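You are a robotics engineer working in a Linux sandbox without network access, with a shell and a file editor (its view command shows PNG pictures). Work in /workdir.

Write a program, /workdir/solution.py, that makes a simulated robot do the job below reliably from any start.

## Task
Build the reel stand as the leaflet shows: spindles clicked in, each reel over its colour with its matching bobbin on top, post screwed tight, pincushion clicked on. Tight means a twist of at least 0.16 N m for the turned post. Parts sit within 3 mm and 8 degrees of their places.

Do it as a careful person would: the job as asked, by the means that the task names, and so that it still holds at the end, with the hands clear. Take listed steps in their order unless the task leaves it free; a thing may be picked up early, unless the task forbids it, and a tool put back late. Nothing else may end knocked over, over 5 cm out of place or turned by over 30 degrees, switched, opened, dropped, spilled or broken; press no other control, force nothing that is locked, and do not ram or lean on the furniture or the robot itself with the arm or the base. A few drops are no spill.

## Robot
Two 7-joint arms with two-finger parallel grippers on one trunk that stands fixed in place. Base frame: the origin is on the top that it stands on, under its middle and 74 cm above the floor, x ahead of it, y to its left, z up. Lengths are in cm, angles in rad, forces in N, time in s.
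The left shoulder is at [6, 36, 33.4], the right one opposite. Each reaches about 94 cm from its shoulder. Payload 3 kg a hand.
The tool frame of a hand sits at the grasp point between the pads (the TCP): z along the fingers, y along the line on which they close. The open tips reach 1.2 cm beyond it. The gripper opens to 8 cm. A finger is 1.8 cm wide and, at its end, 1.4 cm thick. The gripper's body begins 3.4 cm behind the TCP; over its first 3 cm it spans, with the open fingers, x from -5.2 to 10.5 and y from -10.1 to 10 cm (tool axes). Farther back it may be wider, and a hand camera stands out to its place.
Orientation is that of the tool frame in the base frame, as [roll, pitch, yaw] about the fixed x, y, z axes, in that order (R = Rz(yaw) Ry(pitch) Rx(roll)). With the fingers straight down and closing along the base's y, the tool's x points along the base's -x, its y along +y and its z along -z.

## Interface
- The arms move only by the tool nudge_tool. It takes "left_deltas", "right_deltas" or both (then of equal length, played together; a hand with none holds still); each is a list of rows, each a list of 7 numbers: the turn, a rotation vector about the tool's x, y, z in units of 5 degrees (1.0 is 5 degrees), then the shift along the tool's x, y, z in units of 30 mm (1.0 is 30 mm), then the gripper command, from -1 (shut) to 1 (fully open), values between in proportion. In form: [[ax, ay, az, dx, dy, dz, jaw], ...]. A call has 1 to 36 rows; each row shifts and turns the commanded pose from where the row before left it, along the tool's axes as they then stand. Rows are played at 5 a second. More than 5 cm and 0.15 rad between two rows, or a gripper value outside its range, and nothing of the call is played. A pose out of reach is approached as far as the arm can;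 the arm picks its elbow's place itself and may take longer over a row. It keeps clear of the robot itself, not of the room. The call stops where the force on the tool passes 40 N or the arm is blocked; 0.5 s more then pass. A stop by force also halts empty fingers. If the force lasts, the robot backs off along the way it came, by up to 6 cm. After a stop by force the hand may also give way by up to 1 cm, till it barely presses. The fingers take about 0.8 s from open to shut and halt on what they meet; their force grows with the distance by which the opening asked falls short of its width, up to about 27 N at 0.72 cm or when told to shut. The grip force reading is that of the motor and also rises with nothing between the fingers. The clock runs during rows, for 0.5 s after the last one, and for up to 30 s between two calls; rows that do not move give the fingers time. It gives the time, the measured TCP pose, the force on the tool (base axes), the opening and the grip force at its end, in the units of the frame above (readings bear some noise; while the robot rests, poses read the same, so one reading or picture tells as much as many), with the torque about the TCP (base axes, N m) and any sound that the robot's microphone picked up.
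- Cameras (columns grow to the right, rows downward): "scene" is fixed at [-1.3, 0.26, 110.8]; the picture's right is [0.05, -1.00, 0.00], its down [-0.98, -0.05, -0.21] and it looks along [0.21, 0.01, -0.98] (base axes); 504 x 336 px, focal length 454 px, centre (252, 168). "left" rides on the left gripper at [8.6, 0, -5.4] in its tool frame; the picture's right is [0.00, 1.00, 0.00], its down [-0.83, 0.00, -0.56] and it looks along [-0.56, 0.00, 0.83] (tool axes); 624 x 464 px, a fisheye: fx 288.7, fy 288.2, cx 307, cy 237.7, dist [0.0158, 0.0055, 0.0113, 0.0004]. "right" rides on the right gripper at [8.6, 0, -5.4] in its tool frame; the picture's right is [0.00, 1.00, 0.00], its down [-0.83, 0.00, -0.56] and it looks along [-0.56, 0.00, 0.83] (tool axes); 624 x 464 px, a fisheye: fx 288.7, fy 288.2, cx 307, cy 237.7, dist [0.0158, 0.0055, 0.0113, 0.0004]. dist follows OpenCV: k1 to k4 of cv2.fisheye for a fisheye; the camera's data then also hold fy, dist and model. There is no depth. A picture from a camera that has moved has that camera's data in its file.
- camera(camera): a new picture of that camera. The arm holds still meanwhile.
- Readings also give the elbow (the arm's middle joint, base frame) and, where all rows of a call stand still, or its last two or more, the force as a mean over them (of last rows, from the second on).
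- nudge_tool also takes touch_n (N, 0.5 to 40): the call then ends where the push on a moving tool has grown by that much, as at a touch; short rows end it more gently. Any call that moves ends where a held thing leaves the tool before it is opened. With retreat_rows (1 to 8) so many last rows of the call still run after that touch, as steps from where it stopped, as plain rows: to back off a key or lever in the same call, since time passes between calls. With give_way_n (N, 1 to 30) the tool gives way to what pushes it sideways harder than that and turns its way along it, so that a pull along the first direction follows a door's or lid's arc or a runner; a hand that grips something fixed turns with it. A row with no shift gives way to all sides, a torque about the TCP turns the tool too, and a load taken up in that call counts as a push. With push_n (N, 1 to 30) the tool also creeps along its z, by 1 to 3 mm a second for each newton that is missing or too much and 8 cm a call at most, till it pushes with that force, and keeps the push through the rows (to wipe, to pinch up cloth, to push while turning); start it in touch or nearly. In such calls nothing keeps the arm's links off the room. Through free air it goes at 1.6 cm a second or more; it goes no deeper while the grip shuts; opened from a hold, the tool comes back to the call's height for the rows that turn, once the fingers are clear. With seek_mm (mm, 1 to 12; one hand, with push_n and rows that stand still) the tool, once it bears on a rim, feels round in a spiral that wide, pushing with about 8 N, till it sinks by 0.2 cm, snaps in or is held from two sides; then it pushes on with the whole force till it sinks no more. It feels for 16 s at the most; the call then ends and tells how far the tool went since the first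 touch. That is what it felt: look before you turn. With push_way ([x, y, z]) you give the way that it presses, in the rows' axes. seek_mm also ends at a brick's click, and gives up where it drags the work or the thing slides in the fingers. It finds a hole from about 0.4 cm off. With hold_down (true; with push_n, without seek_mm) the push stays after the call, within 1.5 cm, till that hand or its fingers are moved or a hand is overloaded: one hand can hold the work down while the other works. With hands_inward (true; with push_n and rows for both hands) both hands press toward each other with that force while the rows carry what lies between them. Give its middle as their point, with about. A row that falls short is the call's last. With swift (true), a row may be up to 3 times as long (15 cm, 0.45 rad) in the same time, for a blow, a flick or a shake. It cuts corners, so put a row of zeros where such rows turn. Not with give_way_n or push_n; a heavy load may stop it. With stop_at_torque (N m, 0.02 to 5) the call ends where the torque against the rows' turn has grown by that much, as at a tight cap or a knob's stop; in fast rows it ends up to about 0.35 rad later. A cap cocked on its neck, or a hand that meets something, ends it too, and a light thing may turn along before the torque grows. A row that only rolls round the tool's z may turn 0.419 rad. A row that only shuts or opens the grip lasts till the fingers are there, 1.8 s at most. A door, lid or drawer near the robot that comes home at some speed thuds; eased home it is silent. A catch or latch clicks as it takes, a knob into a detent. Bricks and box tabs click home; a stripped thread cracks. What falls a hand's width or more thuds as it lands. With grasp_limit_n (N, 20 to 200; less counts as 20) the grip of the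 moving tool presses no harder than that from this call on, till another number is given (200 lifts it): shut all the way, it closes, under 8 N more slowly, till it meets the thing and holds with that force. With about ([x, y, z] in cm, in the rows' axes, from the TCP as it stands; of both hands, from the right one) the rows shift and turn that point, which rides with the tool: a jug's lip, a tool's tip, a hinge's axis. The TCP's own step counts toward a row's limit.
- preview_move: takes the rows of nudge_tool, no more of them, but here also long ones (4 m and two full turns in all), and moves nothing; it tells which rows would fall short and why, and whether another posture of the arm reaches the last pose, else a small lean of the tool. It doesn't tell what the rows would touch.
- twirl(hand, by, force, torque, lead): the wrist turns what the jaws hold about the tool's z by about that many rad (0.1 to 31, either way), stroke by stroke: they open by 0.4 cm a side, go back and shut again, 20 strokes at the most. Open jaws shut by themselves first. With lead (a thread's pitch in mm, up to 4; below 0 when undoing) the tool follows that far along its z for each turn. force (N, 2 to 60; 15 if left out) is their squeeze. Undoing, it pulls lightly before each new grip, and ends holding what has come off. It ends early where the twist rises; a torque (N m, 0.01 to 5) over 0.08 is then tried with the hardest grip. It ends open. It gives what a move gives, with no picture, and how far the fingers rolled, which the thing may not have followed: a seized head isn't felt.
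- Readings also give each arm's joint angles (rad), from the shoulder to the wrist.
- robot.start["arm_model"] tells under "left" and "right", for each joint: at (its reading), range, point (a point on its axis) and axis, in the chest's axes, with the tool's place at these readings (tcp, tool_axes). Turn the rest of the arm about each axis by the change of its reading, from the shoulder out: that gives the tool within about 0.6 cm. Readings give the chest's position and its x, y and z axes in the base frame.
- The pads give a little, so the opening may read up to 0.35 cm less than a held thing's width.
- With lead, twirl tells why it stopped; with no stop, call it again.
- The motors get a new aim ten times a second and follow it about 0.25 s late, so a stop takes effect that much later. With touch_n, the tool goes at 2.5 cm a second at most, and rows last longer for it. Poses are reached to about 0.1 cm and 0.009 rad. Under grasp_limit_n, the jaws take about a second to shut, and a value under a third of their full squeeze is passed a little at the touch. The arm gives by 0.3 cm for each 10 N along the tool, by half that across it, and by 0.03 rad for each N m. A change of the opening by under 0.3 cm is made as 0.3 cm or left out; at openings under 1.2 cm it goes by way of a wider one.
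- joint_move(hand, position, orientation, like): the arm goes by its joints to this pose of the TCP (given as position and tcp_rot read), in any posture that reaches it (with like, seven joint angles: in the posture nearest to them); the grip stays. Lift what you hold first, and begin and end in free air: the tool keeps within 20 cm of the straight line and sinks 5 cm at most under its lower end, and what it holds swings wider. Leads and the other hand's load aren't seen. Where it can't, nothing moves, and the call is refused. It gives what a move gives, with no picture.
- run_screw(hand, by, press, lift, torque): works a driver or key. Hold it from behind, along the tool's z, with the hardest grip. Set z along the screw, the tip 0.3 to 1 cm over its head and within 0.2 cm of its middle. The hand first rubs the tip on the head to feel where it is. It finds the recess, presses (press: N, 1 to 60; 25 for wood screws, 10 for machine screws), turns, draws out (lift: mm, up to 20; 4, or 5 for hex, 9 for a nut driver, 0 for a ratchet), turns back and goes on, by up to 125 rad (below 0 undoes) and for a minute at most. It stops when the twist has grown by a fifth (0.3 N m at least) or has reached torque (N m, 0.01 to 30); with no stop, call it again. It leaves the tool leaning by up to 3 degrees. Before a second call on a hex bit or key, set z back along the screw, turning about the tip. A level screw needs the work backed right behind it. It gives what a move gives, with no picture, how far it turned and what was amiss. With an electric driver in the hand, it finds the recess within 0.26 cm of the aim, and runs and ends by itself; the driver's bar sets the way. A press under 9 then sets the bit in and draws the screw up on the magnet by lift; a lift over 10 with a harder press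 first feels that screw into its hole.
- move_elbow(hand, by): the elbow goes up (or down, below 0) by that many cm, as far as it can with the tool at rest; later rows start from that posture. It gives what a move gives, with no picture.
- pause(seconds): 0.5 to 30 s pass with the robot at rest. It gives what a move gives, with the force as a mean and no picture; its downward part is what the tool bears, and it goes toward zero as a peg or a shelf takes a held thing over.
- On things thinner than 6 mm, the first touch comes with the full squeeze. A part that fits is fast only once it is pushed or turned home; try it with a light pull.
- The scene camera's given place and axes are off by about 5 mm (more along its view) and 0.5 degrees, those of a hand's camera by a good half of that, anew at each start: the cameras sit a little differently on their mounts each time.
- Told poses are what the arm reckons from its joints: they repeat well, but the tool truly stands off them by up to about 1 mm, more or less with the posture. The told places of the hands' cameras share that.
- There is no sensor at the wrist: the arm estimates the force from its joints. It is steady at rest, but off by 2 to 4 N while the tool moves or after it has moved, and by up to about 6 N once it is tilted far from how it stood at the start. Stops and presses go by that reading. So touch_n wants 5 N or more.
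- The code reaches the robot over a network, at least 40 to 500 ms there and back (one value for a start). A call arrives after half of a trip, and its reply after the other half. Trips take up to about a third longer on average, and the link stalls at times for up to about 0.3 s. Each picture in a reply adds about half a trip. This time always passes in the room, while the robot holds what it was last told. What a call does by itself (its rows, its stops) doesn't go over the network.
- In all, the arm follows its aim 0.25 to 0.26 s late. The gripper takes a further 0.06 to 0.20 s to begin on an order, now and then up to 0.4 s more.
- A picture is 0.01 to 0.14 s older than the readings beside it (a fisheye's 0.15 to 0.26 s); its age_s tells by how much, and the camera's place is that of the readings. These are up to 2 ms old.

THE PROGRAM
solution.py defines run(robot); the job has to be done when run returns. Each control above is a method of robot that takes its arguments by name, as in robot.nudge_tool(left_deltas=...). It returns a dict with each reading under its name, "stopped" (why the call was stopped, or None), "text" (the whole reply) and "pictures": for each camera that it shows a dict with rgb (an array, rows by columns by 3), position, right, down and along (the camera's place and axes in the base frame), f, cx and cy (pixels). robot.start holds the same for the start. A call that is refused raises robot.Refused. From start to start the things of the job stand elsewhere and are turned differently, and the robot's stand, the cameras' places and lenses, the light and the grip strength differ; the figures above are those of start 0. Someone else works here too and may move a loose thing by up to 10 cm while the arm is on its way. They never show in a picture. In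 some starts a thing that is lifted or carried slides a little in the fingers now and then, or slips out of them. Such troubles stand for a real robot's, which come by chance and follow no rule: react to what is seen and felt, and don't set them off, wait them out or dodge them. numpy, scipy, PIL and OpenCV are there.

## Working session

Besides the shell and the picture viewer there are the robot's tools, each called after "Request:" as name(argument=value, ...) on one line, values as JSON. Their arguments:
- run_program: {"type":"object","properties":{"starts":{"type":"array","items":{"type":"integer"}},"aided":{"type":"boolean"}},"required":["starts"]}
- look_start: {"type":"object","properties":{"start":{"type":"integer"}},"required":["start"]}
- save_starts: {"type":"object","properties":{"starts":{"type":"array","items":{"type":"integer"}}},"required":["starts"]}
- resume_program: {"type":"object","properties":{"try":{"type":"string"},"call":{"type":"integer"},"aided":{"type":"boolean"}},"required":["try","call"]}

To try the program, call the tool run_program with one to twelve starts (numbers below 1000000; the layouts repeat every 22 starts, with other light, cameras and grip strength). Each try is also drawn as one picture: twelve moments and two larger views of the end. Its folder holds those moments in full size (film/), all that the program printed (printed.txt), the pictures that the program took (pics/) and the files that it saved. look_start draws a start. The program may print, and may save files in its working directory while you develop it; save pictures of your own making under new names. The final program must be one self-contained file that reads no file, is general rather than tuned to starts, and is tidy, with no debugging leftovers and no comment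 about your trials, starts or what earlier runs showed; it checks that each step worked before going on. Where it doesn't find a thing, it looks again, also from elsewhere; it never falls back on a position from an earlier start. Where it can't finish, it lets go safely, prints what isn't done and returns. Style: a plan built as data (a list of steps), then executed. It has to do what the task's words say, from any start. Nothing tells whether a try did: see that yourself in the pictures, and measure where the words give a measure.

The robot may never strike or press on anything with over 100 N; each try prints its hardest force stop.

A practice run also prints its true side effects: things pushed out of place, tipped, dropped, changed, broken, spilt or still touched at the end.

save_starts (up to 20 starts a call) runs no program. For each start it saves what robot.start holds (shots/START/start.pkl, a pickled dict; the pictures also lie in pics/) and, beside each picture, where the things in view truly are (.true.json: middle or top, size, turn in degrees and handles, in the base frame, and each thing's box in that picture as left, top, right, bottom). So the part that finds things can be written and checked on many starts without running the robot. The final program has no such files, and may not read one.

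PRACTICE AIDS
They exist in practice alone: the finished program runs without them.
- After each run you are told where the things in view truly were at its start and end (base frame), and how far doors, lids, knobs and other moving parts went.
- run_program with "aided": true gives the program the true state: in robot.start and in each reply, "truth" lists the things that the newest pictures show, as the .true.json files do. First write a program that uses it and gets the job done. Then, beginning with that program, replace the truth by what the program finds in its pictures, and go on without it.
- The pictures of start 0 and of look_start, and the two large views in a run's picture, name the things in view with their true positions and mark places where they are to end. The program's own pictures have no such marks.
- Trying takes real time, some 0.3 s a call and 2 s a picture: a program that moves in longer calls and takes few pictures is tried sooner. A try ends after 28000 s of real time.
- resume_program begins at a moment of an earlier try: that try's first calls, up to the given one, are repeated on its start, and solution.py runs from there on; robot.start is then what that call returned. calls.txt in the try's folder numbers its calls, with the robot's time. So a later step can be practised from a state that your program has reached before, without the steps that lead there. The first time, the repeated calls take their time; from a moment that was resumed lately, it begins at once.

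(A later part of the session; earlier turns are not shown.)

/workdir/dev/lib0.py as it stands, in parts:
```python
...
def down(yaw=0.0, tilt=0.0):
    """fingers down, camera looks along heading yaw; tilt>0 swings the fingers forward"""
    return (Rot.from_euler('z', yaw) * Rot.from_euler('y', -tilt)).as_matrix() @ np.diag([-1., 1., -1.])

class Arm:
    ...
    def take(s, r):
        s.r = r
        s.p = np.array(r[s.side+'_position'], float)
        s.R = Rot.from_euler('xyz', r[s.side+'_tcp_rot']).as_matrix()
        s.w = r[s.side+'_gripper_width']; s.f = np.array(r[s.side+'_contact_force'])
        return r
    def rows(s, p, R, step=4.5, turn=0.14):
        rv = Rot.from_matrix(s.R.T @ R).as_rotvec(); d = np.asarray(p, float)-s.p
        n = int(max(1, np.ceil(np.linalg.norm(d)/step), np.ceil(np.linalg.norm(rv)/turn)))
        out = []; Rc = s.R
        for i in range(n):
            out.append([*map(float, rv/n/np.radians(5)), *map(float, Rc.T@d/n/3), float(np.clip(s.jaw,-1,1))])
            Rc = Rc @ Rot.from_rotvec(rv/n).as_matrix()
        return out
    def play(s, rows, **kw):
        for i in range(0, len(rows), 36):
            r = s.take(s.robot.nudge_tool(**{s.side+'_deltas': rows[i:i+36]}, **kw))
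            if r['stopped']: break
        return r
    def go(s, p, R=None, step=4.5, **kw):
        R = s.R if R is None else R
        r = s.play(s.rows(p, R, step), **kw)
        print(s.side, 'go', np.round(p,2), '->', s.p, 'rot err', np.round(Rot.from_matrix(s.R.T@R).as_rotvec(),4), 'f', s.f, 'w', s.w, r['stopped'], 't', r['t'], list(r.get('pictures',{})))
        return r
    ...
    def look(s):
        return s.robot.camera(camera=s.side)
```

Request:
run_program(starts=[0], aided=true)

```text
start 0: the program ran to its end; ended at 35 s after 39 calls; force stops 0; side effects: none; picture: runs/003_start0/film.png
truly, at the start (base frame, cm): stepped base middle [26.5, -1.9, 2.4], turned -114.0 degrees; red reel middle [40.7, 17.8, 2.3], turned -166.0 degrees; red bobbin middle [13.9, -24.8, 0.6], turned -168.0 degrees; yellow reel middle [17.5, 18.3, 2.3], turned 157.0 degrees; yellow bobbin middle [18.3, -20.3, 0.6], turned -160.0 degrees; green reel middle [20.8, 35.1, 2.3], turned 166.0 degrees; green bobbin middle [26.2, -19.7, 0.6], turned 176.0 degrees; blue reel middle [20.6, 24.7, 2.3], turned -166.0 degrees; blue bobbin middle [28.7, -27.2, 0.6], turned 178.0 degrees; purple reel middle [30.9, 17.6, 2.3], turned 175.0 degrees; purple bobbin middle [24.3, -24.4, 0.6], turned 160.0 degrees; pink reel middle [27.4, 25.0, 2.3], turned 155.0 degrees; pink bobbin middle [42.9, -8.8, 0.6], turned 161.0 degrees; spindle middle [36.3, -23.2, 5.4], turned -163.0 degrees; spindle middle [37.5, -27.2, 5.4], turned -163.0 degrees; spindle middle [38.8, -31.3, 5.4], turned -163.0 degrees
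truly, at the end (base frame, cm): stepped base middle [26.5, -1.9, 2.4], turned -114.0 degrees; red reel middle [40.7, 17.8, 2.3], turned -166.0 degrees; yellow reel middle [17.5, 18.3, 2.3], turned 157.0 degrees; yellow bobbin middle [18.3, -20.3, 0.6], turned -160.0 degrees; green reel middle [20.8, 35.1, 2.3], turned 166.0 degrees; green bobbin middle [26.2, -19.7, 0.6], turned 176.0 degrees; blue reel middle [20.6, 24.7, 2.3], turned -166.0 degrees; blue bobbin middle [28.7, -27.2, 0.6], turned 178.0 degrees; purple reel middle [30.9, 17.6, 2.3], turned 175.0 degrees; purple bobbin middle [24.3, -24.4, 0.6], turned 160.0 degrees; pink reel middle [27.4, 25.0, 2.3], turned 155.0 degrees; pink bobbin middle [42.9, -8.8, 0.6], turned 161.0 degrees; spindle middle [36.3, -23.2, 5.4], turned -163.0 degrees; spindle middle [37.5, -27.2, 5.4], turned -163.0 degrees; spindle middle [40.3, -22.0, 5.4], turned -163.0 degrees; spindle middle [41.6, -26.0, 5.4], turned -163.0 degrees
[0.0, 1.2]}, {'name': 'yellow reel', 'centre': [17.5, 18.3, 2.3], 'size': [3.1, 3.1, 4.5], 'yaw': 157.0, 'tilt': 0, 'foot_top_z': [0.0, 4.5]}, {'name': 'yellow bobbin', 'centre': [18.3, -20.3, 0.6], 'size': [2.1, 2.1, 1.2], 'yaw': -160.0, 'tilt': 0, 'foot_top_z': [0.0, 1.2]}, {'name': 'green reel', 'centre': [20.8, 35.1, 2.3], 'size': [3.1, 3.1, 4.5], 'yaw': 166.0, 'tilt': 0, 'foot_top_z': [0.0, 4.5]}, {'name': 'green bobbin', 'centre': [26.2, -19.7, 0.6], 'size': [2.1, 2.1, 1.2], 'yaw': 176.0, 'tilt': 0, 'foot_top_z': [0.0, 1.2]}, {'name': 'blue reel', 'centre': [20.6, 24.7, 2.3], 'size': [3.1, 3.1, 4.5], 'yaw': -166.0, 'tilt': 0, 'foot_top_z': [0.0, 4.5]}, {'name': 'blue bobbin', 'centre': [28.7, -27.2, 0.6], 'size': [2.1, 2.1, 1.2], 'yaw': 178.0, 'tilt': 0, 'foot_top_z': [0.0, 1.2]}, {'name': 'purple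 reel', 'centre': [30.9, 17.6, 2.3], 'size': [3.1, 3.1, 4.5], 'yaw': 175.0, 'tilt': 0, 'foot_top_z': [0.0, 4.5]}, {'name': 'purple bobbin', 'centre': [24.3, -24.4, 0.6], 'size': [2.1, 2.1, 1.2], 'yaw': 160.0, 'tilt': 0, 'foot_top_z': [0.0, 1.2]}, {'name': 'pink reel', 'centre': [27.4, 25.0, 2.3], 'size': [3.1, 3.1, 4.5], 'yaw': 155.0, 'tilt': 0, 'foot_top_z': [0.0, 4.5]}, {'name': 'pink bobbin', 'centre': [42.9, -8.8, 0.6], 'size': [2.1, 2.1, 1.2], 'yaw': 161.0, 'tilt': 0, 'foot_top_z': [0.0, 1.2]}, {'name': 'spindle', 'centre': [36.3, -23.2, 5.4], 'size': [1.4, 1.4, 9.6], 'yaw': -163.0, 'tilt': 0, 'foot_top_z': [0.6, 10.2]}, {'name': 'spindle', 'centre': [37.5, -27.2, 5.4], 'size': [1.4, 1.4, 9.6], 'yaw': -163.0, 'tilt': 0, 'foot_top_z': [0.6, 10.2]}, {'name': 'spindle', 'centre': [38.8, -31.3, 5.4], 'size': [1.4, 1.4, 9.6], 'yaw': -163.0, 'tilt': 0, 'foot_top_z': [0.6, 10.2]}]
right go [ 24.3 -24.4   5. ] -> [ 31.85 -27.21  11.85] rot err [ 0.0075  0.075  -0.0011] f [ 1.1  0.5 -0.9] w 7.99 None t 24.6 []
right go [ 24.3 -24.4  12. ] -> [ 31.71 -27.09  11.89] rot err [ 0.0005  0.063  -0.0014] f [ 1.2  0.2 -0.6] w 7.99 None t 25.5 []
right go [ 22 -11   7] -> [ 21.91 -11.01   6.96] rot err [-0.0016  0.007   0.0056] f [ 0.7 -2.  -1.8] w 7.99 None t 27.2 []
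right go [ 30 -11  28] -> [ 25.88 -10.95  16.41] rot err [-0.2754 -0.3771 -0.6513] f [-0.4  0.4 -0.1] w 7.99 None t 29.3 []
left go [30 15 25] -> [30.04 14.97 24.95] rot err [ 0.0016 -0.007   0.0016] f [ 0.2  0.2 -2.2] w 7.99 None t 30.6 []
left go [30 15 25] -> [30.08 14.99 24.96] rot err [0.0016 0.004  0.0006] f [ 0.6 -0.3 -4. ] w 7.99 None t 33.6 []
left grip 0 -> 0.0 21.6 f [ 0.3 -0.8 -2.9] None t 35.1
```

```bash
cd /workdir; ls runs runs/003_start0 runs/003_start0/*/; cut -c1-260 runs/003_start0/printed.txt; cut -c1-200 runs/003_start0/calls.txt
```

```text
runs:
003_start0

runs/003_start0:
calls.txt
film
film.png
pics
printed.txt
solution.py

runs/003_start0/film/:
00_0s.png
01_6s.png
02_6s.png
03_12s.png
04_18s.png
05_23s.png
06_23s.png
07_29s.png
08_35s.png
09_35s.png
10_35s.png
11_35s.png

runs/003_start0/pics/:
000_left.json
000_left.png
000_right.json
000_right.png
000_scene.json
000_scene.png
003_left.json
003_left.png
006_left.json
006_left.png
008_left.json
008_left.png
010_left.json
010_left.png
012_left.json
012_left.png
015_left.json
015_left.png
017_left.json
017_left.png
019_left.json
019_left.png
023_right.json
023_right.png
025_right.json
025_right.png
028_right.json
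028_right.png
030_right.json
030_right.png
033_right.json
033_right.png
036_right.json
036_right.png
038_right.json
038_right.png
040_right.json
040_right.png
043_right.json
043_right.png
044_left.json
044_left.png
045_scene.json
045_scene.png
left go [55.35  8.29 33.9 ] -> [55.35  8.29 33.96] rot err [-0.    -0.     0.002] f [-0.2  0.  -2.9] w 7.99 None t 1.1 []
t: 1.1
left_position: [55.35, 8.29, 33.96]
left_tcp_rot: [-3.142, 0.0, -3.14]
left_contact_force: [-0.2, 0.0, -2.9]
left_wrist_torque: [0.08, -0.14, -0.17]
left_gripper_width: 7.99
left_grip_force: 0.1
left_joint angles: [0.527, 0.049, -0.016, 1.988, 0.0, 1.103, 0.511]
left_elbow: [14.5, 31.2, 64.61]
right_position: [51.29, -42.92, 35.3]
right_tcp_rot: [-3.141, 0.0, -3.141]
right_contact_force: [0.2, -0.2, -0.6]
right_wrist_torque: [0.01, 0.01, 0.01]
right_gripper_width: 7.99
right_grip_force: 0.0
right_joint angles: [-0.178, -0.284, 0.024, 2.327, 0.007, 1.101, -0.159]
right_elbow: [5.11, -35.61, 66.01]
left joints allow a turn about the tool's z of: [4.014, -1.571]
chest position: [0.01, -0.0, 33.39]
chest axes: [[1.0, 0.0, 0.0], [0.0, 1.0, 0.0], [0.0, 0.0, 1.0]]
dict_keys(['stopped', 'text', 't', 'left_position', 'left_tcp_rot', 'left_contact_force', 'left_wrist_torque', 'left_gripper_width', 'left_grip_force', 'left_joint angles', 'left_elbow', 'right_position', 'right_tcp_rot', 'right_contact_force', 'right_wrist_to
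left go [38 -8 26] -> [38.06 -7.97 25.96] rot err [-0.0027 -0.002  -0.0034] f [-1.2  0.4 -1.7] w 7.99 None t 3.6 []
dict_keys(['stopped', 'text', 'taken', 'truth', 'pictures']) taken [{'name': 'stepped base', 'centre': [26.5, -1.9, 2.4], 'size': [27.5, 12.0, 4.8], 'yaw': -114.0, 'tilt': 0, 'foot_top_z': [0.0, 4.8]}, {'name': 'red reel', 'centre': [40.7, 17.8, 2.3], 'size': 
left go [36  0 17] -> [ 3.594e+01 -3.000e-02  1.702e+01] rot err [-0.0005  0.      0.0034] f [ 0.9  0.  -2.7] w 7.99 None t 5.7 []
left go [ 36 -18  17] -> [ 35.99 -17.98  16.85] rot err [ 0.0027 -0.002   0.0034] f [-0.5  0.2 -2.5] w 7.99 None t 7.4 []
left go [26 -2 16] -> [26.06 -2.   16.04] rot err [ 0.0016  0.006  -0.0056] f [-0.2 -0.4 -2. ] w 7.99 None t 9.1 []
left go [18  0 22] -> [ 1.800e+01 -2.000e-02  2.208e+01] rot err [-0.0013  0.001  -0.0005] f [ 0.2  1.4 -3.6] w 7.99 None t 10.6 []
left go [22 22 28] -> [21.95 21.98 28.04] rot err [-0.0048 -0.006  -0.0014] f [ 0.5 -0.5 -3.2] w 7.99 None t 12.4 []
[{'name': 'stepped base', 'centre': [26.5, -1.9, 2.4], 'size': [27.5, 12.0, 4.8], 'yaw': -114.0, 'tilt': 0, 'foot_top_z': [0.0, 4.8]}, {'name': 'red reel', 'centre': [40.7, 17.8, 2.3], 'size': [3.1, 3.1, 4.5], 'yaw': -166.0, 'tilt': 0, 'foot_top_z': [0.0, 4.5]
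left go [38 22 12] -> [38.07 22.25 12.01] rot err [ 0.0106 -0.002  -0.0004] f [ 0.5 -1.6 -3.1] w 7.99 None t 15.1 []
[{'name': 'stepped base', 'centre': [26.5, -1.9, 2.4], 'size': [27.5, 12.0, 4.8], 'yaw': -114.0, 'tilt': 0, 'foot_top_z': [0.0, 4.8]}, {'name': 'red reel', 'centre': [40.7, 17.8, 2.3], 'size': [3.1, 3.1, 4.5], 'yaw': -166.0, 'tilt': 0, 'foot_top_z': [0.0, 4.5]
left go [38 25  9] -> [37.96 24.99  9.02] rot err [ 0.0006  0.005  -0.0016] f [ 0.2  0.4 -2.2] w 7.99 None t 15.9 []
[{'name': 'stepped base', 'centre': [26.5, -1.9, 2.4], 'size': [27.5, 12.0, 4.8], 'yaw': -114.0, 'tilt': 0, 'foot_top_z': [0.0, 4.8]}, {'name': 'red reel', 'centre': [40.7, 17.8, 2.3], 'size': [3.1, 3.1, 4.5], 'yaw': -166.0, 'tilt': 0, 'foot_top_z': [0.0, 4.5]
left go [30 25 25] -> [30.04 25.02 25.01] rot err [-0.0036  0.007   0.0016] f [ 0.1  0.5 -2.8] w 7.99 None t 17.5 []
right go [ 22 -22  28] -> [ 21.96 -21.97  27.99] rot err [-0.0028  0.004  -0.0014] f [ 0.  -1.1 -1. ] w 7.99 None t 20.0 []
[{'name': 'stepped base', 'centre': [26.5, -1.9, 2.4], 'size': [27.5, 12.0, 4.8], 'yaw': -114.0, 'tilt': 0, 'foot_top_z': [0.0, 4.8]}, {'name': 'red reel', 'centre': [40.7, 17.8, 2.3], 'size': [3.1, 3.1, 4.5], 'yaw': -166.0, 'tilt': 0, 'foot_top_z': [0.0, 4.5]
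right go [ 34 -27  14] -> [ 33.97 -26.95  13.99] rot err [ 0.0056 -0.005  -0.0044] f [-0.3  0.3  1.1] w 7.99 None t 21.9 []
[{'name': 'stepped base', 'centre': [26.5, -1.9, 2.4], 'size': [27.5, 12.0, 4.8], 'yaw': -114.0, 'tilt': 0, 'foot_top_z': [0.0, 4.8]}, {'name': 'red reel', 'centre': [40.7, 17.8, 2.3], 'size': [3.1, 3.1, 4.5], 'yaw': -166.0, 'tilt': 0, 'foot_top_z': [0.0, 4.5]
right go [ 28 -29   9] -> [ 32.35 -27.57  12.52] rot err [ 0.0033 -0.216  -0.0018] f [ 1.4  0.2 -0.5] w 7.99 None t 23.4 []
[{'name': 'stepped base', 'centre': [26.5, -1.9, 2.4], 'size': [27.5, 12.0, 4.8], 'yaw': -114.0, 'tilt': 0, 'foot_top_z': [0.0, 4.8]}, {'name': 'red reel', 'centre': [40.7, 17.8, 2.3], 'size': [3.1, 3.1, 4.5], 'yaw': -166.0, 'tilt': 0, 'foot_top_z': [0.0, 4.5]
right go [ 24.3 -24.4   5. ] -> [ 31.85 -27.21  11.85] rot err [ 0.0075  0.075  -0.0011] f [ 1.1  0.5 -0.9] w 7.99 None t 24.6 []
right go [ 24.3 -24.4  12. ] -> [ 31.71 -27.09  11.89] rot err [ 0.0005  0.063  -0.0014] f [ 1.2  0.2 -0.6] w 7.99 None t 25.5 []
right go [ 22 -11   7] -> [ 21.91 -11.01   6.96] rot err [-0.0016  0.007   0.0056] f [ 0.7 -2.  -1.8] w 7.99 None t 27.2 []
right go [ 30 -11  28] -> [ 25.88 -10.95  16.41] rot err [-0.2754 -0.3771 -0.6513] f [-0.4  0.4 -0.1] w 7.99 None t 29.3 []
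left go [30 15 25] -> [30.04 14.97 24.95] rot err [ 0.0016 -0.007   0.0016] f [ 0.2  0.2 -2.2] w 7.99 None t 30.6 []
left go [30 15 25] -> [30.08 14.99 24.96] rot err [0.0016 0.004  0.0006] f [ 0.6 -0.3 -4. ] w 7.99 None t 33.6 []
left grip 0 -> 0.0 21.6 f [ 0.3 -0.8 -2.9] None t 35.1
1 1.1 s nudge_tool
2 3.6 s nudge_tool
3 3.7 s camera
4 5.7 s nudge_tool
5 5.8 s camera
6 7.4 s nudge_tool
7 7.5 s camera
8 9.1 s nudge_tool
9 9.1 s camera
10 10.6 s nudge_tool
11 10.6 s camera
12 12.4 s nudge_tool
13 12.5 s camera
14 15.1 s nudge_tool
15 15.1 s camera
16 15.9 s nudge_tool
17 16.0 s camera
18 17.5 s nudge_tool
19 20.0 s nudge_tool
20 20.2 s camera
21 21.9 s nudge_tool
22 21.9 s camera
23 23.4 s nudge_tool
24 23.4 s camera
25 24.6 s nudge_tool
26 24.7 s camera
27 25.5 s nudge_tool
28 27.2 s nudge_tool
29 27.3 s camera
30 29.3 s nudge_tool
31 29.3 s camera
32 30.6 s nudge_tool
33 30.6 s camera
34 33.6 s nudge_tool
35 33.7 s camera
36 35.1 s nudge_tool
37 35.2 s camera
38 35.3 s camera
39 35.4 s camera
```

View /workdir/runs/003_start0/film.png

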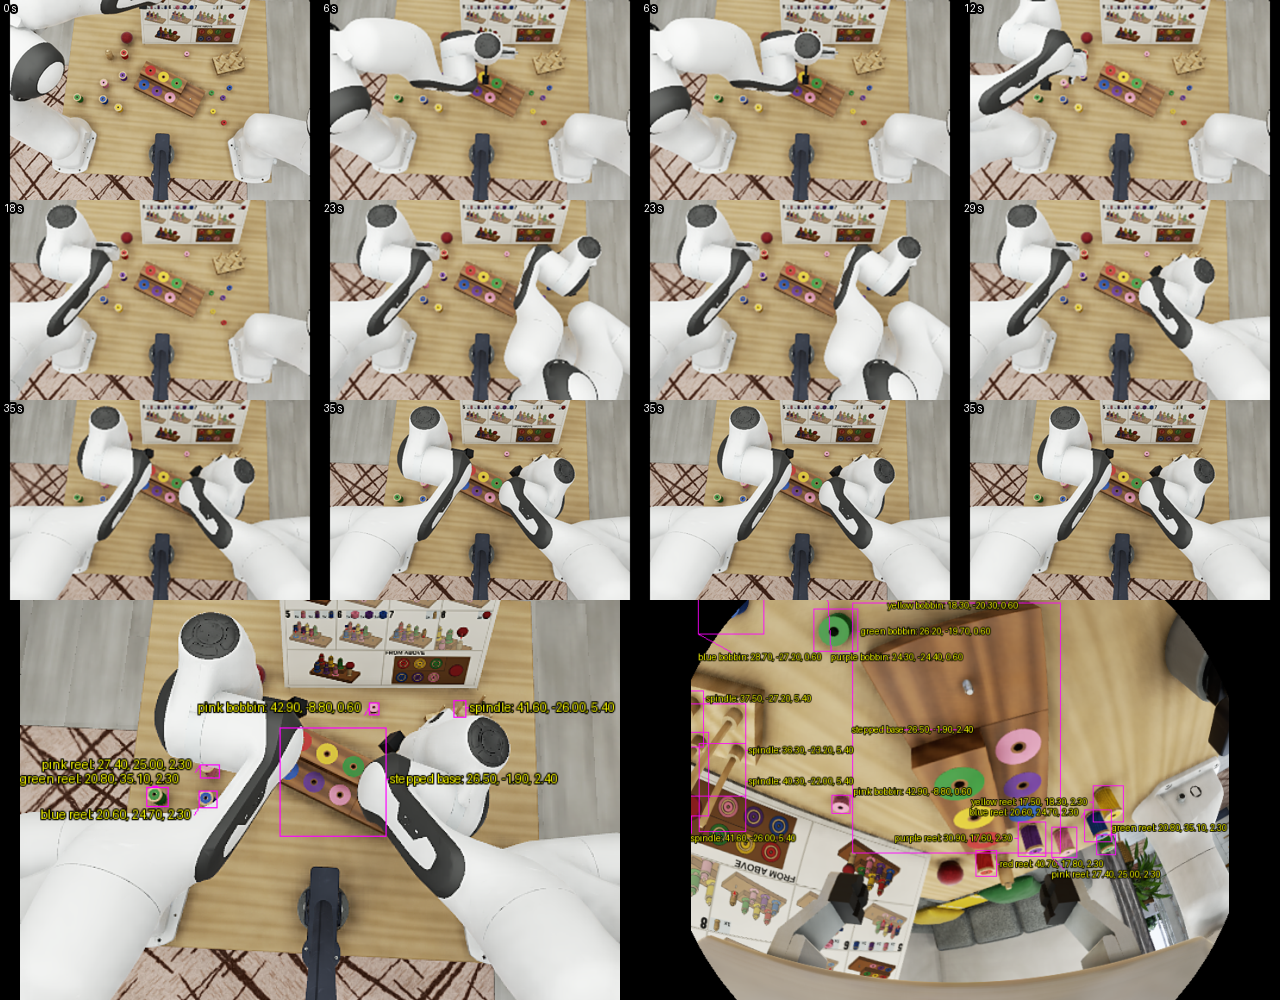

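```bash
cd /workdir; cat > dev/sheet.py <<'EOF'
import sys,cv2,numpy as np
# sheet.py out cols scale files...
out,cols,sc=sys.argv[1],int(sys.argv[2]),float(sys.argv[3])
ims=[]
for f in sys.argv[4:]:
    im=cv2.imread(f)
    if 'scene' not in f and 'film' not in f: im=im[::-1,::-1]
    im=cv2.resize(im,(int(624*sc),int(464*sc)),interpolation=cv2.INTER_CUBIC if sc>1 else cv2.INTER_AREA)
    cv2.putText(im,f.split('/')[-1][:-4],(3,14),0,0.5,(0,255,255),1)
    ims.append(im)
while len(ims)%cols: ims.append(ims[0]*0)
cv2.imwrite(out,np.vstack([np.hstack(ims[i:i+cols]) for i in range(0,len(ims),cols)]))
EOF
P=runs/003_start0/pics; python3 dev/sheet.py tmp/a.jpg 2 1.2 $P/006_left.png $P/008_left.png $P/010_left.png $P/012_left.png; python3 dev/sheet.py tmp/b.jpg 2 1.2 $P/015_left.png $P/019_left.png $P/023_right.png $P/025_right.png
```

```text
(no output)
```

View /workdir/tmp/a.jpg

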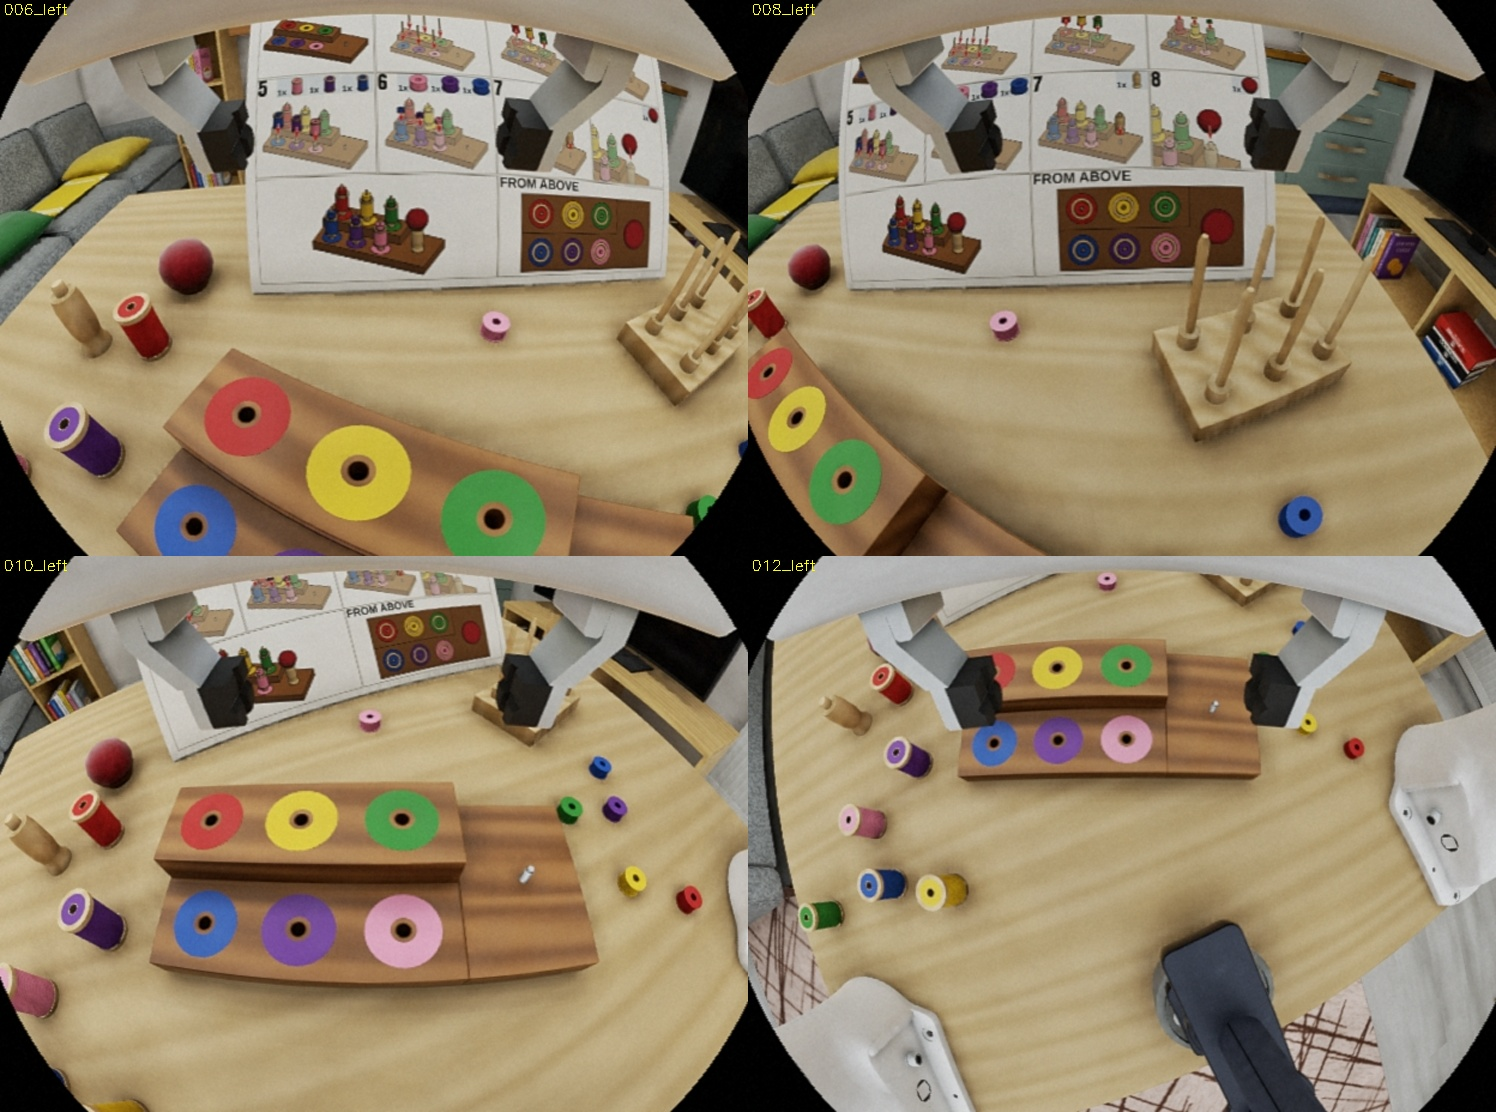

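View /workdir/tmp/b.jpg

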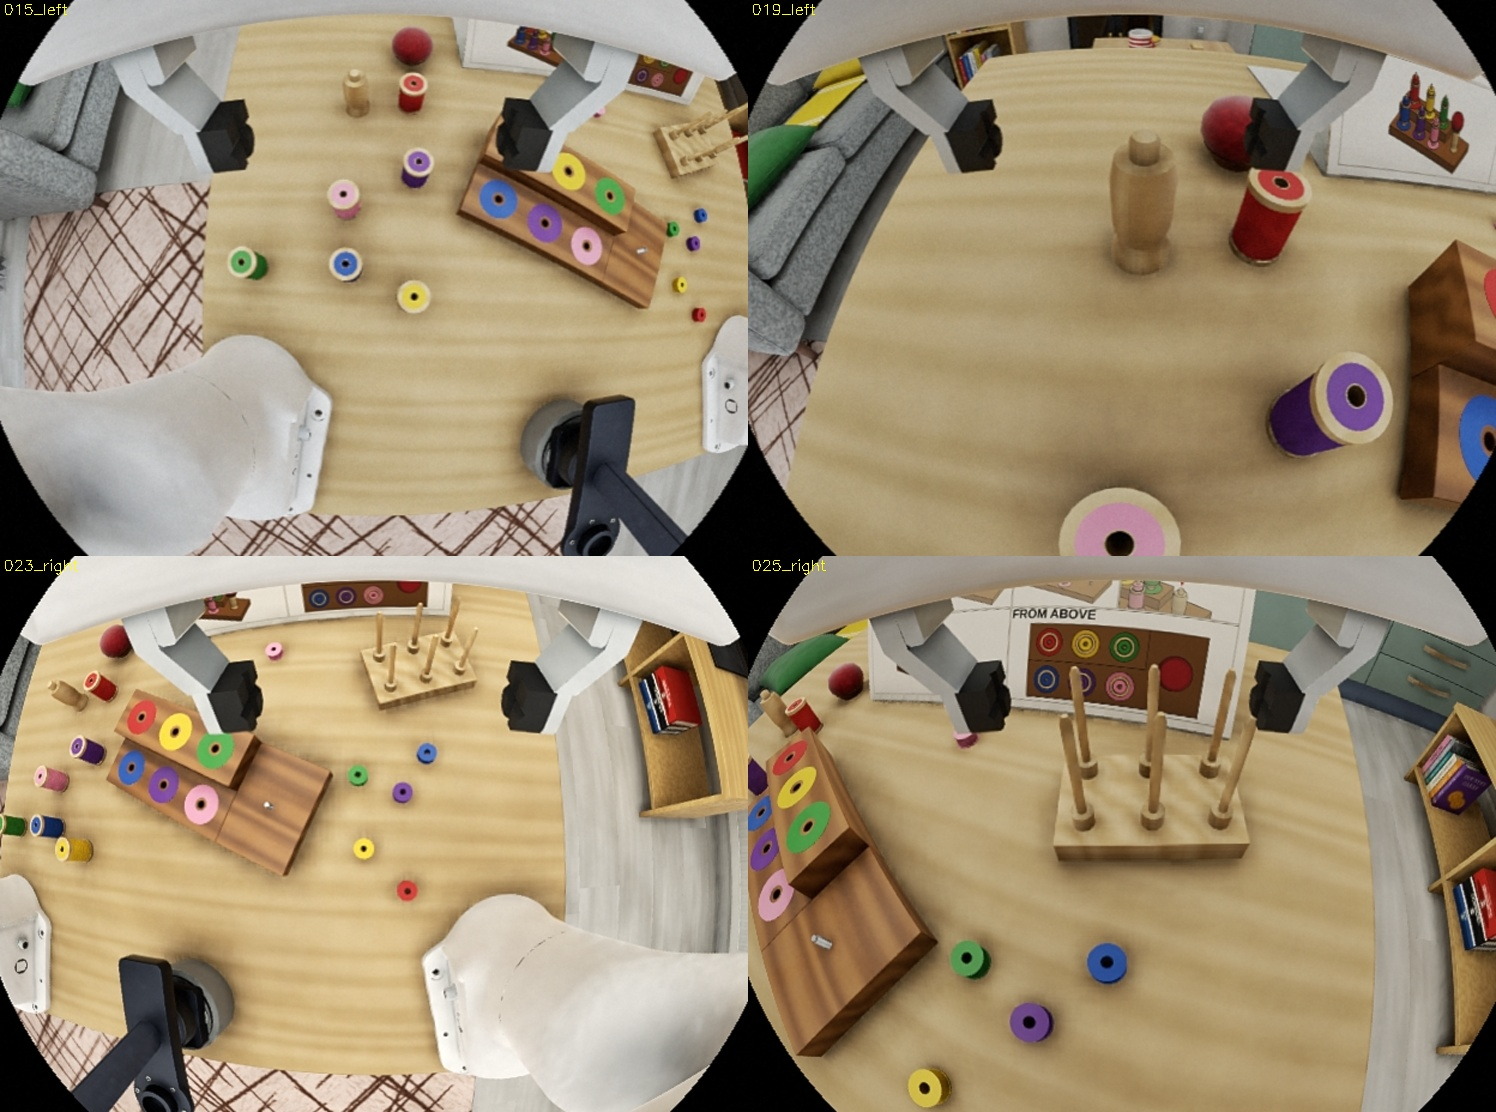

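```bash
cd /workdir; cat > dev/cam.py <<'EOF'
import numpy as np, cv2, json
class Cam:
    def __init__(s, f):
        d=json.load(open(f[:-4]+'.json')); s.d=d
        s.bgr=cv2.imread(f); s.o=np.array(d['position']); s.A=np.array([d['right'],d['down'],d['along']])
        s.fx=d['f']; s.fy=d.get('fy',d['f']); s.c=np.array([d['cx'],d['cy']]); s.k=d.get('dist'); s.fish=d.get('model')=='fisheye'
    def proj(s,P):
        q=(np.asarray(P,float)-s.o)@s.A.T
        r=np.hypot(q[...,0],q[...,1])+1e-12
        if s.fish:
            t=np.arctan2(r,q[...,2]); k=s.k; td=t*(1+k[0]*t**2+k[1]*t**4+k[2]*t**6+k[3]*t**8)
        else: td=r/q[...,2]
        return q[...,:2]*(td/r)[...,None]*[s.fx,s.fy]+s.c
    def ray(s,uv):
        m=(np.asarray(uv,float)-s.c)/[s.fx,s.fy]; td=np.linalg.norm(m,axis=-1)+1e-12
        if s.fish:
            k=s.k; T=np.linspace(0,1.6,2000); t=np.interp(td,T*(1+k[0]*T**2+k[1]*T**4+k[2]*T**6+k[3]*T**8),T)
        else: t=np.arctan(td)
        return np.concatenate([m*(np.sin(t)/td)[...,None],np.cos(t)[...,None]],-1)@s.A
    def hit(s,uv,z):
        r=s.ray(uv); return s.o+r*((z-s.o[2])/r[...,2])[...,None]
    def plane(s,o,u,v,ur,vr,res):
        a=np.arange(ur[0],ur[1],res); b=np.arange(vr[1],vr[0],-res)
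        P=np.asarray(o,float)+a[None,:,None]*np.asarray(u,float)+b[:,None,None]*np.asarray(v,float)
        m=s.proj(P).astype(np.float32)
        return cv2.remap(s.bgr,m[...,0],m[...,1],cv2.INTER_CUBIC)
    def side(s,xy,ur,vr,res=0.02):
        d=np.array(xy)-s.o[:2]; d/=np.linalg.norm(d)
        return ticks(s.plane([*xy,0],[d[1],-d[0],0],[0,0,1],ur,vr,res),ur,vr,res)
def ticks(im,ur,vr,res):
    im=im.copy()
    for u in range(int(np.ceil(ur[0])),int(np.floor(ur[1]))+1):
        x=int(round((u-ur[0])/res)); cv2.putText(im,str(u),(x-4,10),0,0.35,(255,0,0))
        for v in range(int(np.ceil(vr[0])),int(np.floor(vr[1]))+1):
            y=int(round((vr[1]-v)/res)); cv2.drawMarker(im,(x,y),(255,255,0),cv2.MARKER_CROSS,5); cv2.putText(im,str(v),(0,y+4),0,0.35,(255,0,0))
    return im
def tri(obs):
    A=np.zeros((3,3));b=np.zeros(3)
    for c,uv in obs:
        r=c.ray(uv); M=np.eye(3)-np.outer(r,r); A+=M; b+=M@c.o
    P=np.linalg.solve(A,b); return P,[np.round(c.proj(P)-uv,1) for c,uv in obs]
def hcat(ims):
    h=max(i.shape[0] for i in ims); return np.hstack([np.pad(i,((0,h-i.shape[0]),(0,2),(0,0))) for i in ims])
def vcat(ims):
    h=max(i.shape[1] for i in ims); return np.vstack([np.pad(i,((0,2),(0,h-i.shape[1]),(0,0))) for i in ims])
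EOF
cat > tmp/m.py <<'EOF'
import sys; sys.path.insert(0,'dev')
from cam import *
np.set_printoptions(precision=2,suppress=True)
P='runs/003_start0/pics/'
C={n:Cam(P+n+'.png') for n in ['006_left','008_left','010_left','012_left','015_left','017_left','019_left','023_right','025_right','028_right','033_right','036_right','044_left']}
def px(x,y): return np.array([623-((x%748+.5)/1.2-.5),463-((y%556+.5)/1.2-.5)])
def dark(c,uv):
    g=c.bgr.astype(float).max(2); x,y=np.round(uv).astype(int); w=np.clip(70-g[y-10:y+11,x-10:x+11],0,None); yy,xx=np.mgrid[-10:11,-10:11]
    return np.array([x+(w*xx).sum()/w.sum(),y+(w*yy).sum()/w.sum()])
H={'red':[('006_left',246,414),('010_left',211,820),('023_right',141,717)],'yellow':[('006_left',358,471),('010_left',301,820),('012_left',1057,667),('023_right',175,732)],'green':[('006_left',494,519),('010_left',402,820),('012_left',1126,665),('008_left',844,480)],'blue':[('006_left',194,526),('010_left',205,922),('012_left',994,742),('015_left',498,198)],'purple':[('010_left',298,929),('012_left',1058,740),('015_left',544,223)],'pink':[('010_left',403,930),('012_left',1126,739),('015_left',586,246),('023_right',201,804)]}
a=np.radians(-114); Rb=np.array([[np.cos(a),-np.sin(a),0],[np.sin(a),np.cos(a),0],[0,0,1]])
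for k,v in H.items():
    p,e=tri([(C[n],dark(C[n],px(x,y))) for n,x,y in v]); print(k,p,(p-[26.5,-1.9,0])@Rb,e)
p,e=tri([(C[n],px(x,y)) for n,x,y in [('010_left',531,868),('025_right',815,938),('015_left',645,249)]]); print('stud',p,(p-[26.5,-1.9,0])@Rb,e); st=p
po,e=tri([(C[n],px(x,y)) for n,x,y in [('019_left',1145,138),('015_left',355,73),('006_left',57,285),('010_left',10,819)]]); print('post',po,e)
pc,e=tri([(C[n],px(x,y)) for n,x,y in [('006_left',186,267),('015_left',412,47),('010_left',109,763)]]); print('cush',pc,e)
cv2.imwrite('tmp/a.jpg',vcat([hcat([C['019_left'].side(po[:2],(-2.5,2.5),(-1.5,9)),C['006_left'].side(po[:2],(-2.5,2.5),(-1.5,9)),C['010_left'].side(pc[:2],(-3.5,3.5),(-1.5,9)),C['019_left'].side([40.7,17.8],(-2.5,2.5),(-1.5,9)),C['025_right'].side([37.5,-27.2],(-1.5,1.5),(0.5,11)),C['033_right'].side([36.3,-23.2],(-1.5,1.5),(0.5,11))]),
 hcat([C['033_right'].bgr[::-1,::-1],cv2.resize(C['044_left'].bgr[::-1,::-1][20:175,200:430],None,fx=3,fy=3,interpolation=cv2.INTER_CUBIC),C['033_right'].side(st[:2],(-1.5,1.5),(0.5,5))])]))
EOF
python3 tmp/m.py
```

```text
red [33.51  6.44  4.66] [-10.47   3.01   4.66] [array([0.3, 0.2]), array([-0.4, -0.3]), array([0.1, 0.1])]
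yellow [31.01  0.87  4.65] [-4.37  3.    4.65] [array([0.7, 0.1]), array([-0.8,  0.1]), array([ 0.2, -0.1]), array([-0.,  0.])]
green [28.51 -4.63  4.77] [1.67 2.94 4.77] [array([ 1.1, -0.5]), array([-0.6,  0.7]), array([0.1, 0. ]), array([-0.2, -0.4])]
blue [27.98  8.94  2.2 ] [-10.5   -3.05   2.2 ] [array([0.3, 1.1]), array([-1. , -0.2]), array([ 0.7, -0.3]), array([-0.3, -0.3])]
purple [25.56  3.39  2.03] [-4.46 -3.01  2.03] [array([-0.9,  0.3]), array([ 0.7, -0.4]), array([-0.1,  0.1])]
pink [23.07 -2.14  2.05] [ 1.61 -3.03  2.05] [array([0.3, 0.3]), array([ 0.9, -0.5]), array([-0.5, -0.1]), array([-0.4,  0. ])]
stud [ 22.75 -10.46   3.44] [9.35 0.06 3.44] [array([ 3.1, -0.4]), array([ 0. , -1.6]), array([-1.2,  0.1])]
post [40.22 24.34  7.01] [array([ 1.3, -1.6]), array([-0.6, -0.1]), array([0.2, 1.1]), array([-0. , -0.1])]
cush [48.58 17.76  2.08] [array([0.6, 0.3]), array([-0.2,  0.5]), array([-0.5, -0.7])]
```

View /workdir/tmp/a.jpg

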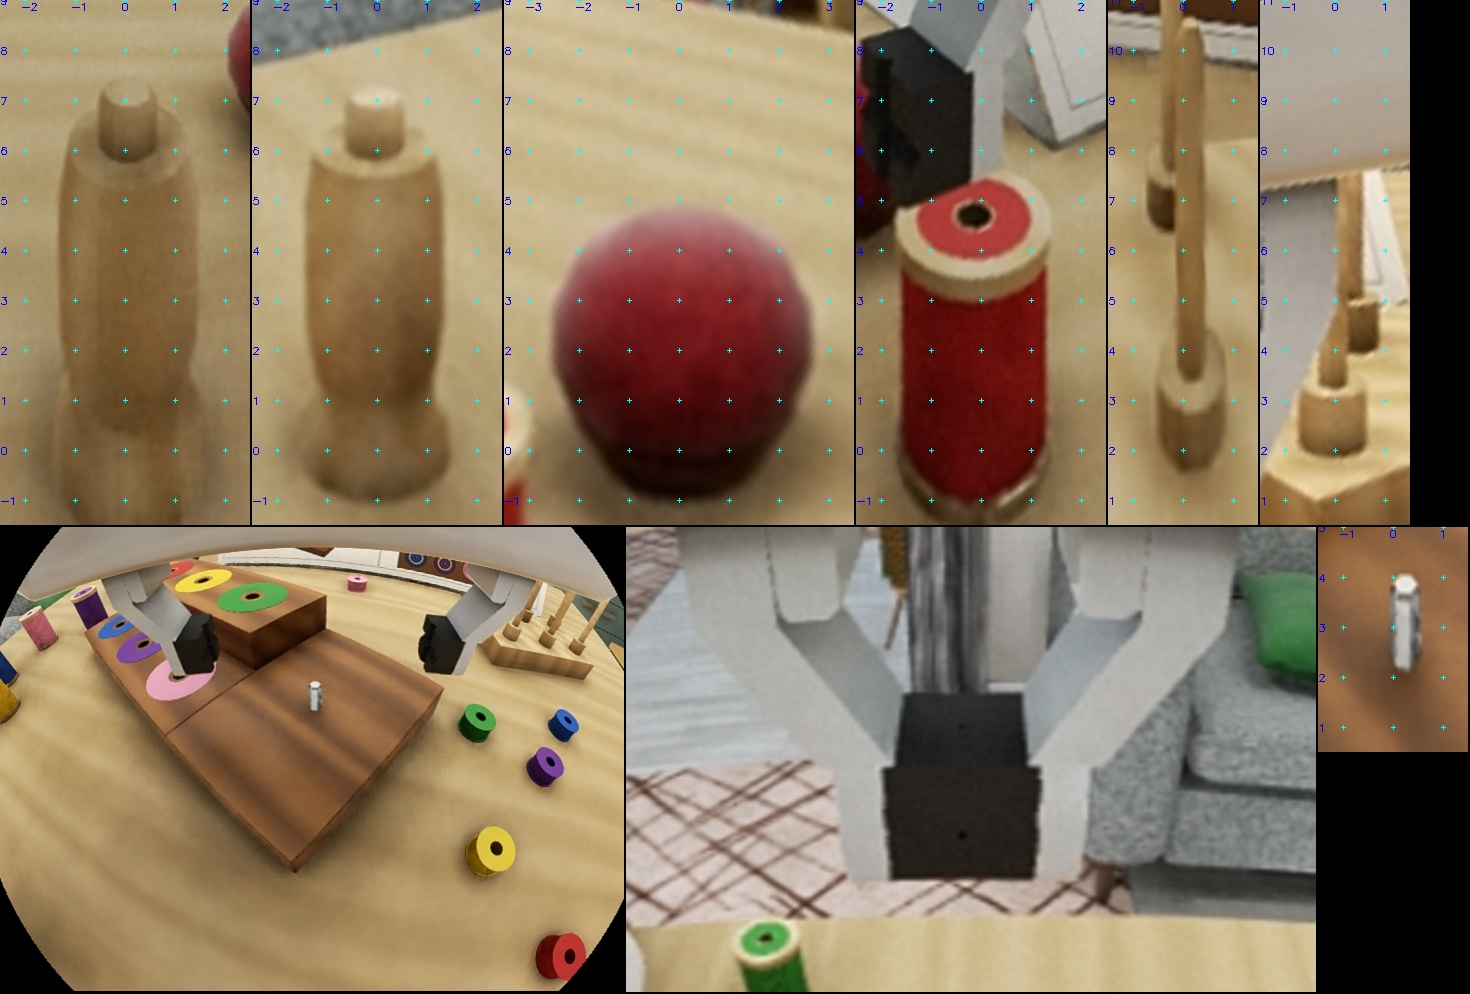

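```bash
cd /workdir; python3 -c "import torch" ; python3 -c "import numba"; python3 -c "import mujoco"; cat dev/lib0.py - > solution.py <<'EOF'
np.set_printoptions(precision=3,suppress=True,linewidth=200)
def run(robot):
    L, R = Arm(robot,'left'), Arm(robot,'right')
    b=[t for t in robot.start['truth'] if t['name']=='stepped base'][0]
    a=np.radians(b['yaw']); c=np.array([*b['centre'][:2],0])-4.45*np.array([np.cos(a),np.sin(a),0]); yaw=a+np.pi/2
    L.go(L.p+[0,0,8]); R.go([40,-45,35])
    L.go(c+[0,0,18], down(yaw))
    def show(tag): print(tag, L.p, Rot.from_matrix(L.R.T@down(yaw)).as_rotvec(), L.f, L.r['left_joint angles'], L.r['t'])
    for i in range(3): L.play([[0,0,0,0,0,0,1]]); show('zero')
    L.take(robot.pause(seconds=2)); show('pause')
    for ax in (3,4,5):
        for sg in (1,1,1,1,-1,-1,-1,-1):
            row=[0,0,0,0,0,0,1]; row[ax]=sg*0.01; L.play([row]); show(f'ax{ax} {sg}')
    for ax in (0,1):
        for sg in (1,1,1,1,-1,-1,-1,-1):
            row=[0,0,0,0,0,0,1]; row[ax]=sg*0.03; L.play([row]); show(f'ax{ax} {sg}')
    r=robot.preview_move(left_deltas=L.rows([13,-25,1.5],down(-1.5),step=100,turn=10)); print(r)
    r=robot.preview_move(left_deltas=L.rows([13,-25,1.5],down(0),step=100,turn=10)); print(r)
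    r=robot.preview_move(left_deltas=L.rows([20,25,1.5],down(0),step=100,turn=10)); print(r)
    r=robot.preview_move(left_deltas=L.rows([9,3,4],down(0),step=100,turn=10)); print(r)
    for A,sg in ((L,1),(R,-1)):
        for dy,t,off in [(0,0,[0,0,18]),(0,0,[0,0,13]),(-0.8*sg,0,[0,0,18]),(-1.6*sg,0,[0,0,18]),(0.4*sg,0,[0,0,18]),(0,-0.5,[-4,0,18]),(0,-0.5,[-4,0,30]),(0,0,[0,8,18]),(0,0,[0,-8,18]),(0,0,[-8,0,18]),(0,0,[0,0,18])]:
            A.go(c+off,down(yaw+dy,t)); A.look()
        A.go([40,45*sg,35],down(0))
EOF
```

```text
Traceback (most recent call last):
  File "<string>", line 1, in <module>
    import torch
ModuleNotFoundError: No module named 'torch'
Traceback (most recent call last):
  File "<string>", line 1, in <module>
    import numba
ModuleNotFoundError: No module named 'numba'
```

Request:
run_program(starts=[13], aided=true)

```text
start 13: the program ran to its end; ended at 97 s after 97 calls; force stops 0; side effects: none; picture: runs/004_start13/film.png
truly, at the start (base frame, cm): stepped base middle [26.8, 0.2, 2.4], turned -90.0 degrees; red reel middle [32.3, 26.2, 2.3], turned -174.0 degrees; red bobbin middle [13.8, -18.4, 0.6], turned -156.0 degrees; yellow reel middle [14.3, 19.7, 2.3], turned 160.0 degrees; yellow bobbin middle [25.9, -34.9, 0.6], turned 150.0 degrees; green reel middle [28.0, 37.8, 2.3], turned -170.0 degrees; green bobbin middle [9.4, -13.1, 0.6], turned 160.0 degrees; blue reel middle [22.7, 31.4, 2.3], turned -173.0 degrees; blue bobbin middle [26.9, -25.8, 0.6], turned 168.0 degrees; purple reel middle [29.9, 17.8, 2.3], turned -179.0 degrees; purple bobbin middle [15.4, -27.6, 0.6], turned 141.0 degrees; pink reel middle [23.9, 21.0, 2.3], turned -160.0 degrees; pink bobbin middle [16.0, -11.9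, 0.6], turned -159.0 degrees; spindle middle [31.8, -18.5, 5.4], turned -176.0 degrees; spindle middle [32.0, -22.7, 5.4], turned -176.0 degrees; spindle middle [32.3, -26.9, 5.4], turned -176.0 degrees
truly, at the end (base frame, cm): stepped base middle [26.8, 0.2, 2.4], turned -90.0 degrees; red reel middle [32.3, 26.2, 2.3], turned -174.0 degrees; red bobbin middle [13.8, -18.4, 0.6], turned -156.0 degrees; yellow reel middle [14.3, 19.7, 2.3], turned 160.0 degrees; yellow bobbin middle [25.9, -34.9, 0.6], turned 150.0 degrees; green reel middle [28.0, 37.8, 2.3], turned -170.0 degrees; green bobbin middle [9.4, -13.1, 0.6], turned 160.0 degrees; blue reel middle [22.7, 31.4, 2.3], turned -173.0 degrees; blue bobbin middle [26.9, -25.8, 0.6], turned 168.0 degrees; purple reel middle [29.9, 17.8, 2.3], turned -179.0 degrees; purple bobbin middle [15.4, -27.6, 0.6], turned 141.0 degrees; pink reel middle [23.9, 21.0, 2.3], turned -160.0 degrees; pink bobbin middle [16.0, -11.9, 0.6], turned -159.0 degrees; spindle middle [31.8, -18.5, 5.4], turned -176.0 degrees; spindle middle [32.0, -22.7, 5.4], turned -176.0 degrees; spindle middle [32.3, -26.9, 5.4], turned -176.0 degrees
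02] rot err [-0.002  0.002 -0.003] f [-1.5  0.2 -2.5] w 8.0 None t 52.7 []
left go [26.8   4.65 18.  ] -> [26.84  4.67 17.99] rot err [0.001 0.003 0.013] f [-0.9  2.  -0.2] w 8.0 None t 56.7 []
left go [22.8   4.65 18.  ] -> [22.81  4.63 17.99] rot err [-0.003 -0.003 -0.011] f [-1.5 -0.1  0.1] w 8.0 None t 58.7 []
left go [22.8   4.65 30.  ] -> [22.73  4.64 30.  ] rot err [0.004 0.006 0.008] f [-1.8  0.9  1.2] w 8.0 None t 60.3 []
left go [26.8  12.65 18.  ] -> [26.84 12.59 18.  ] rot err [-0.006 -0.007 -0.002] f [-0.7  1.3  0.3] w 8.0 None t 62.1 []
left go [26.8  -3.35 18.  ] -> [26.72 -3.33 17.93] rot err [0.006 0.002 0.001] f [-2.   2.5  1. ] w 8.0 None t 63.8 []
left go [18.8   4.65 18.  ] -> [18.88  4.74 17.9 ] rot err [-0.004  0.005  0.   ] f [-1.4  0.6 -0.7] w 8.0 None t 65.4 []
left go [26.8   4.65 18.  ] -> [26.78  4.58 18.  ] rot err [ 0.001 -0.007 -0.002] f [-2.4  0.3 -0.3] w 8.0 None t 67.0 []
left go [40 45 35] -> [39.9  44.98 35.12] rot err [-0.004  0.002 -0.002] f [-2.   0.4 -0.4] w 8.0 None t 70.1 []
right go [26.8   4.65 18.  ] -> [26.8   4.68 17.84] rot err [-0.007 -0.    -0.   ] f [-1.4  0.4  0.9] w 8.0 None t 73.4 []
right go [26.8   4.65 13.  ] -> [26.83  4.65 12.97] rot err [-0.004 -0.002  0.   ] f [-0.4 -0.7  1.2] w 8.0 None t 74.8 []
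right go [26.8   4.65 18.  ] -> [26.78  4.56 17.98] rot err [0.001 0.003 0.003] f [-0.2 -0.2  0. ] w 8.0 None t 77.0 []
right go [26.8   4.65 18.  ] -> [26.83  4.66 18.01] rot err [ 0.     0.002 -0.001] f [-1.5 -1.   1.7] w 8.0 None t 79.1 []
right go [26.8   4.65 18.  ] -> [26.82  4.65 17.99] rot err [ 0.008  0.004 -0.002] f [-1.4  0.1 -0.1] w 8.0 None t 83.1 []
right go [22.8   4.65 18.  ] -> [22.81  4.68 18.07] rot err [-0.006 -0.002 -0.001] f [-0.5 -1.4  2.1] w 8.0 None t 85.2 []
right go [22.8   4.65 30.  ] -> [22.8   4.66 30.  ] rot err [-0.001 -0.001 -0.001] f [-1.4 -1.4  1.8] w 8.0 None t 86.8 []
right go [26.8  12.65 18.  ] -> [26.86 12.67 18.04] rot err [-0.004 -0.009 -0.002] f [-1.5 -0.9 -0.3] w 8.0 None t 88.5 []
right go [26.8  -3.35 18.  ] -> [26.82 -3.35 17.85] rot err [0.009 0.007 0.004] f [-1.3  0.1 -0.3] w 8.0 None t 90.3 []
right go [18.8   4.65 18.  ] -> [18.73  4.67 17.96] rot err [-0.002  0.     0.001] f [-0.8 -0.7  0.6] w 8.0 None t 92.0 []
right go [26.8   4.65 18.  ] -> [26.94  4.65 18.06] rot err [-0.001 -0.004 -0.001] f [-1.3  0.   0.1] w 8.0 None t 93.4 []
right go [ 40 -45  35] -> [ 39.68 -45.03  35.08] rot err [ 0.007  0.001 -0.002] f [-2.  -0.5  0.5] w 8.0 None t 97.0 []
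```

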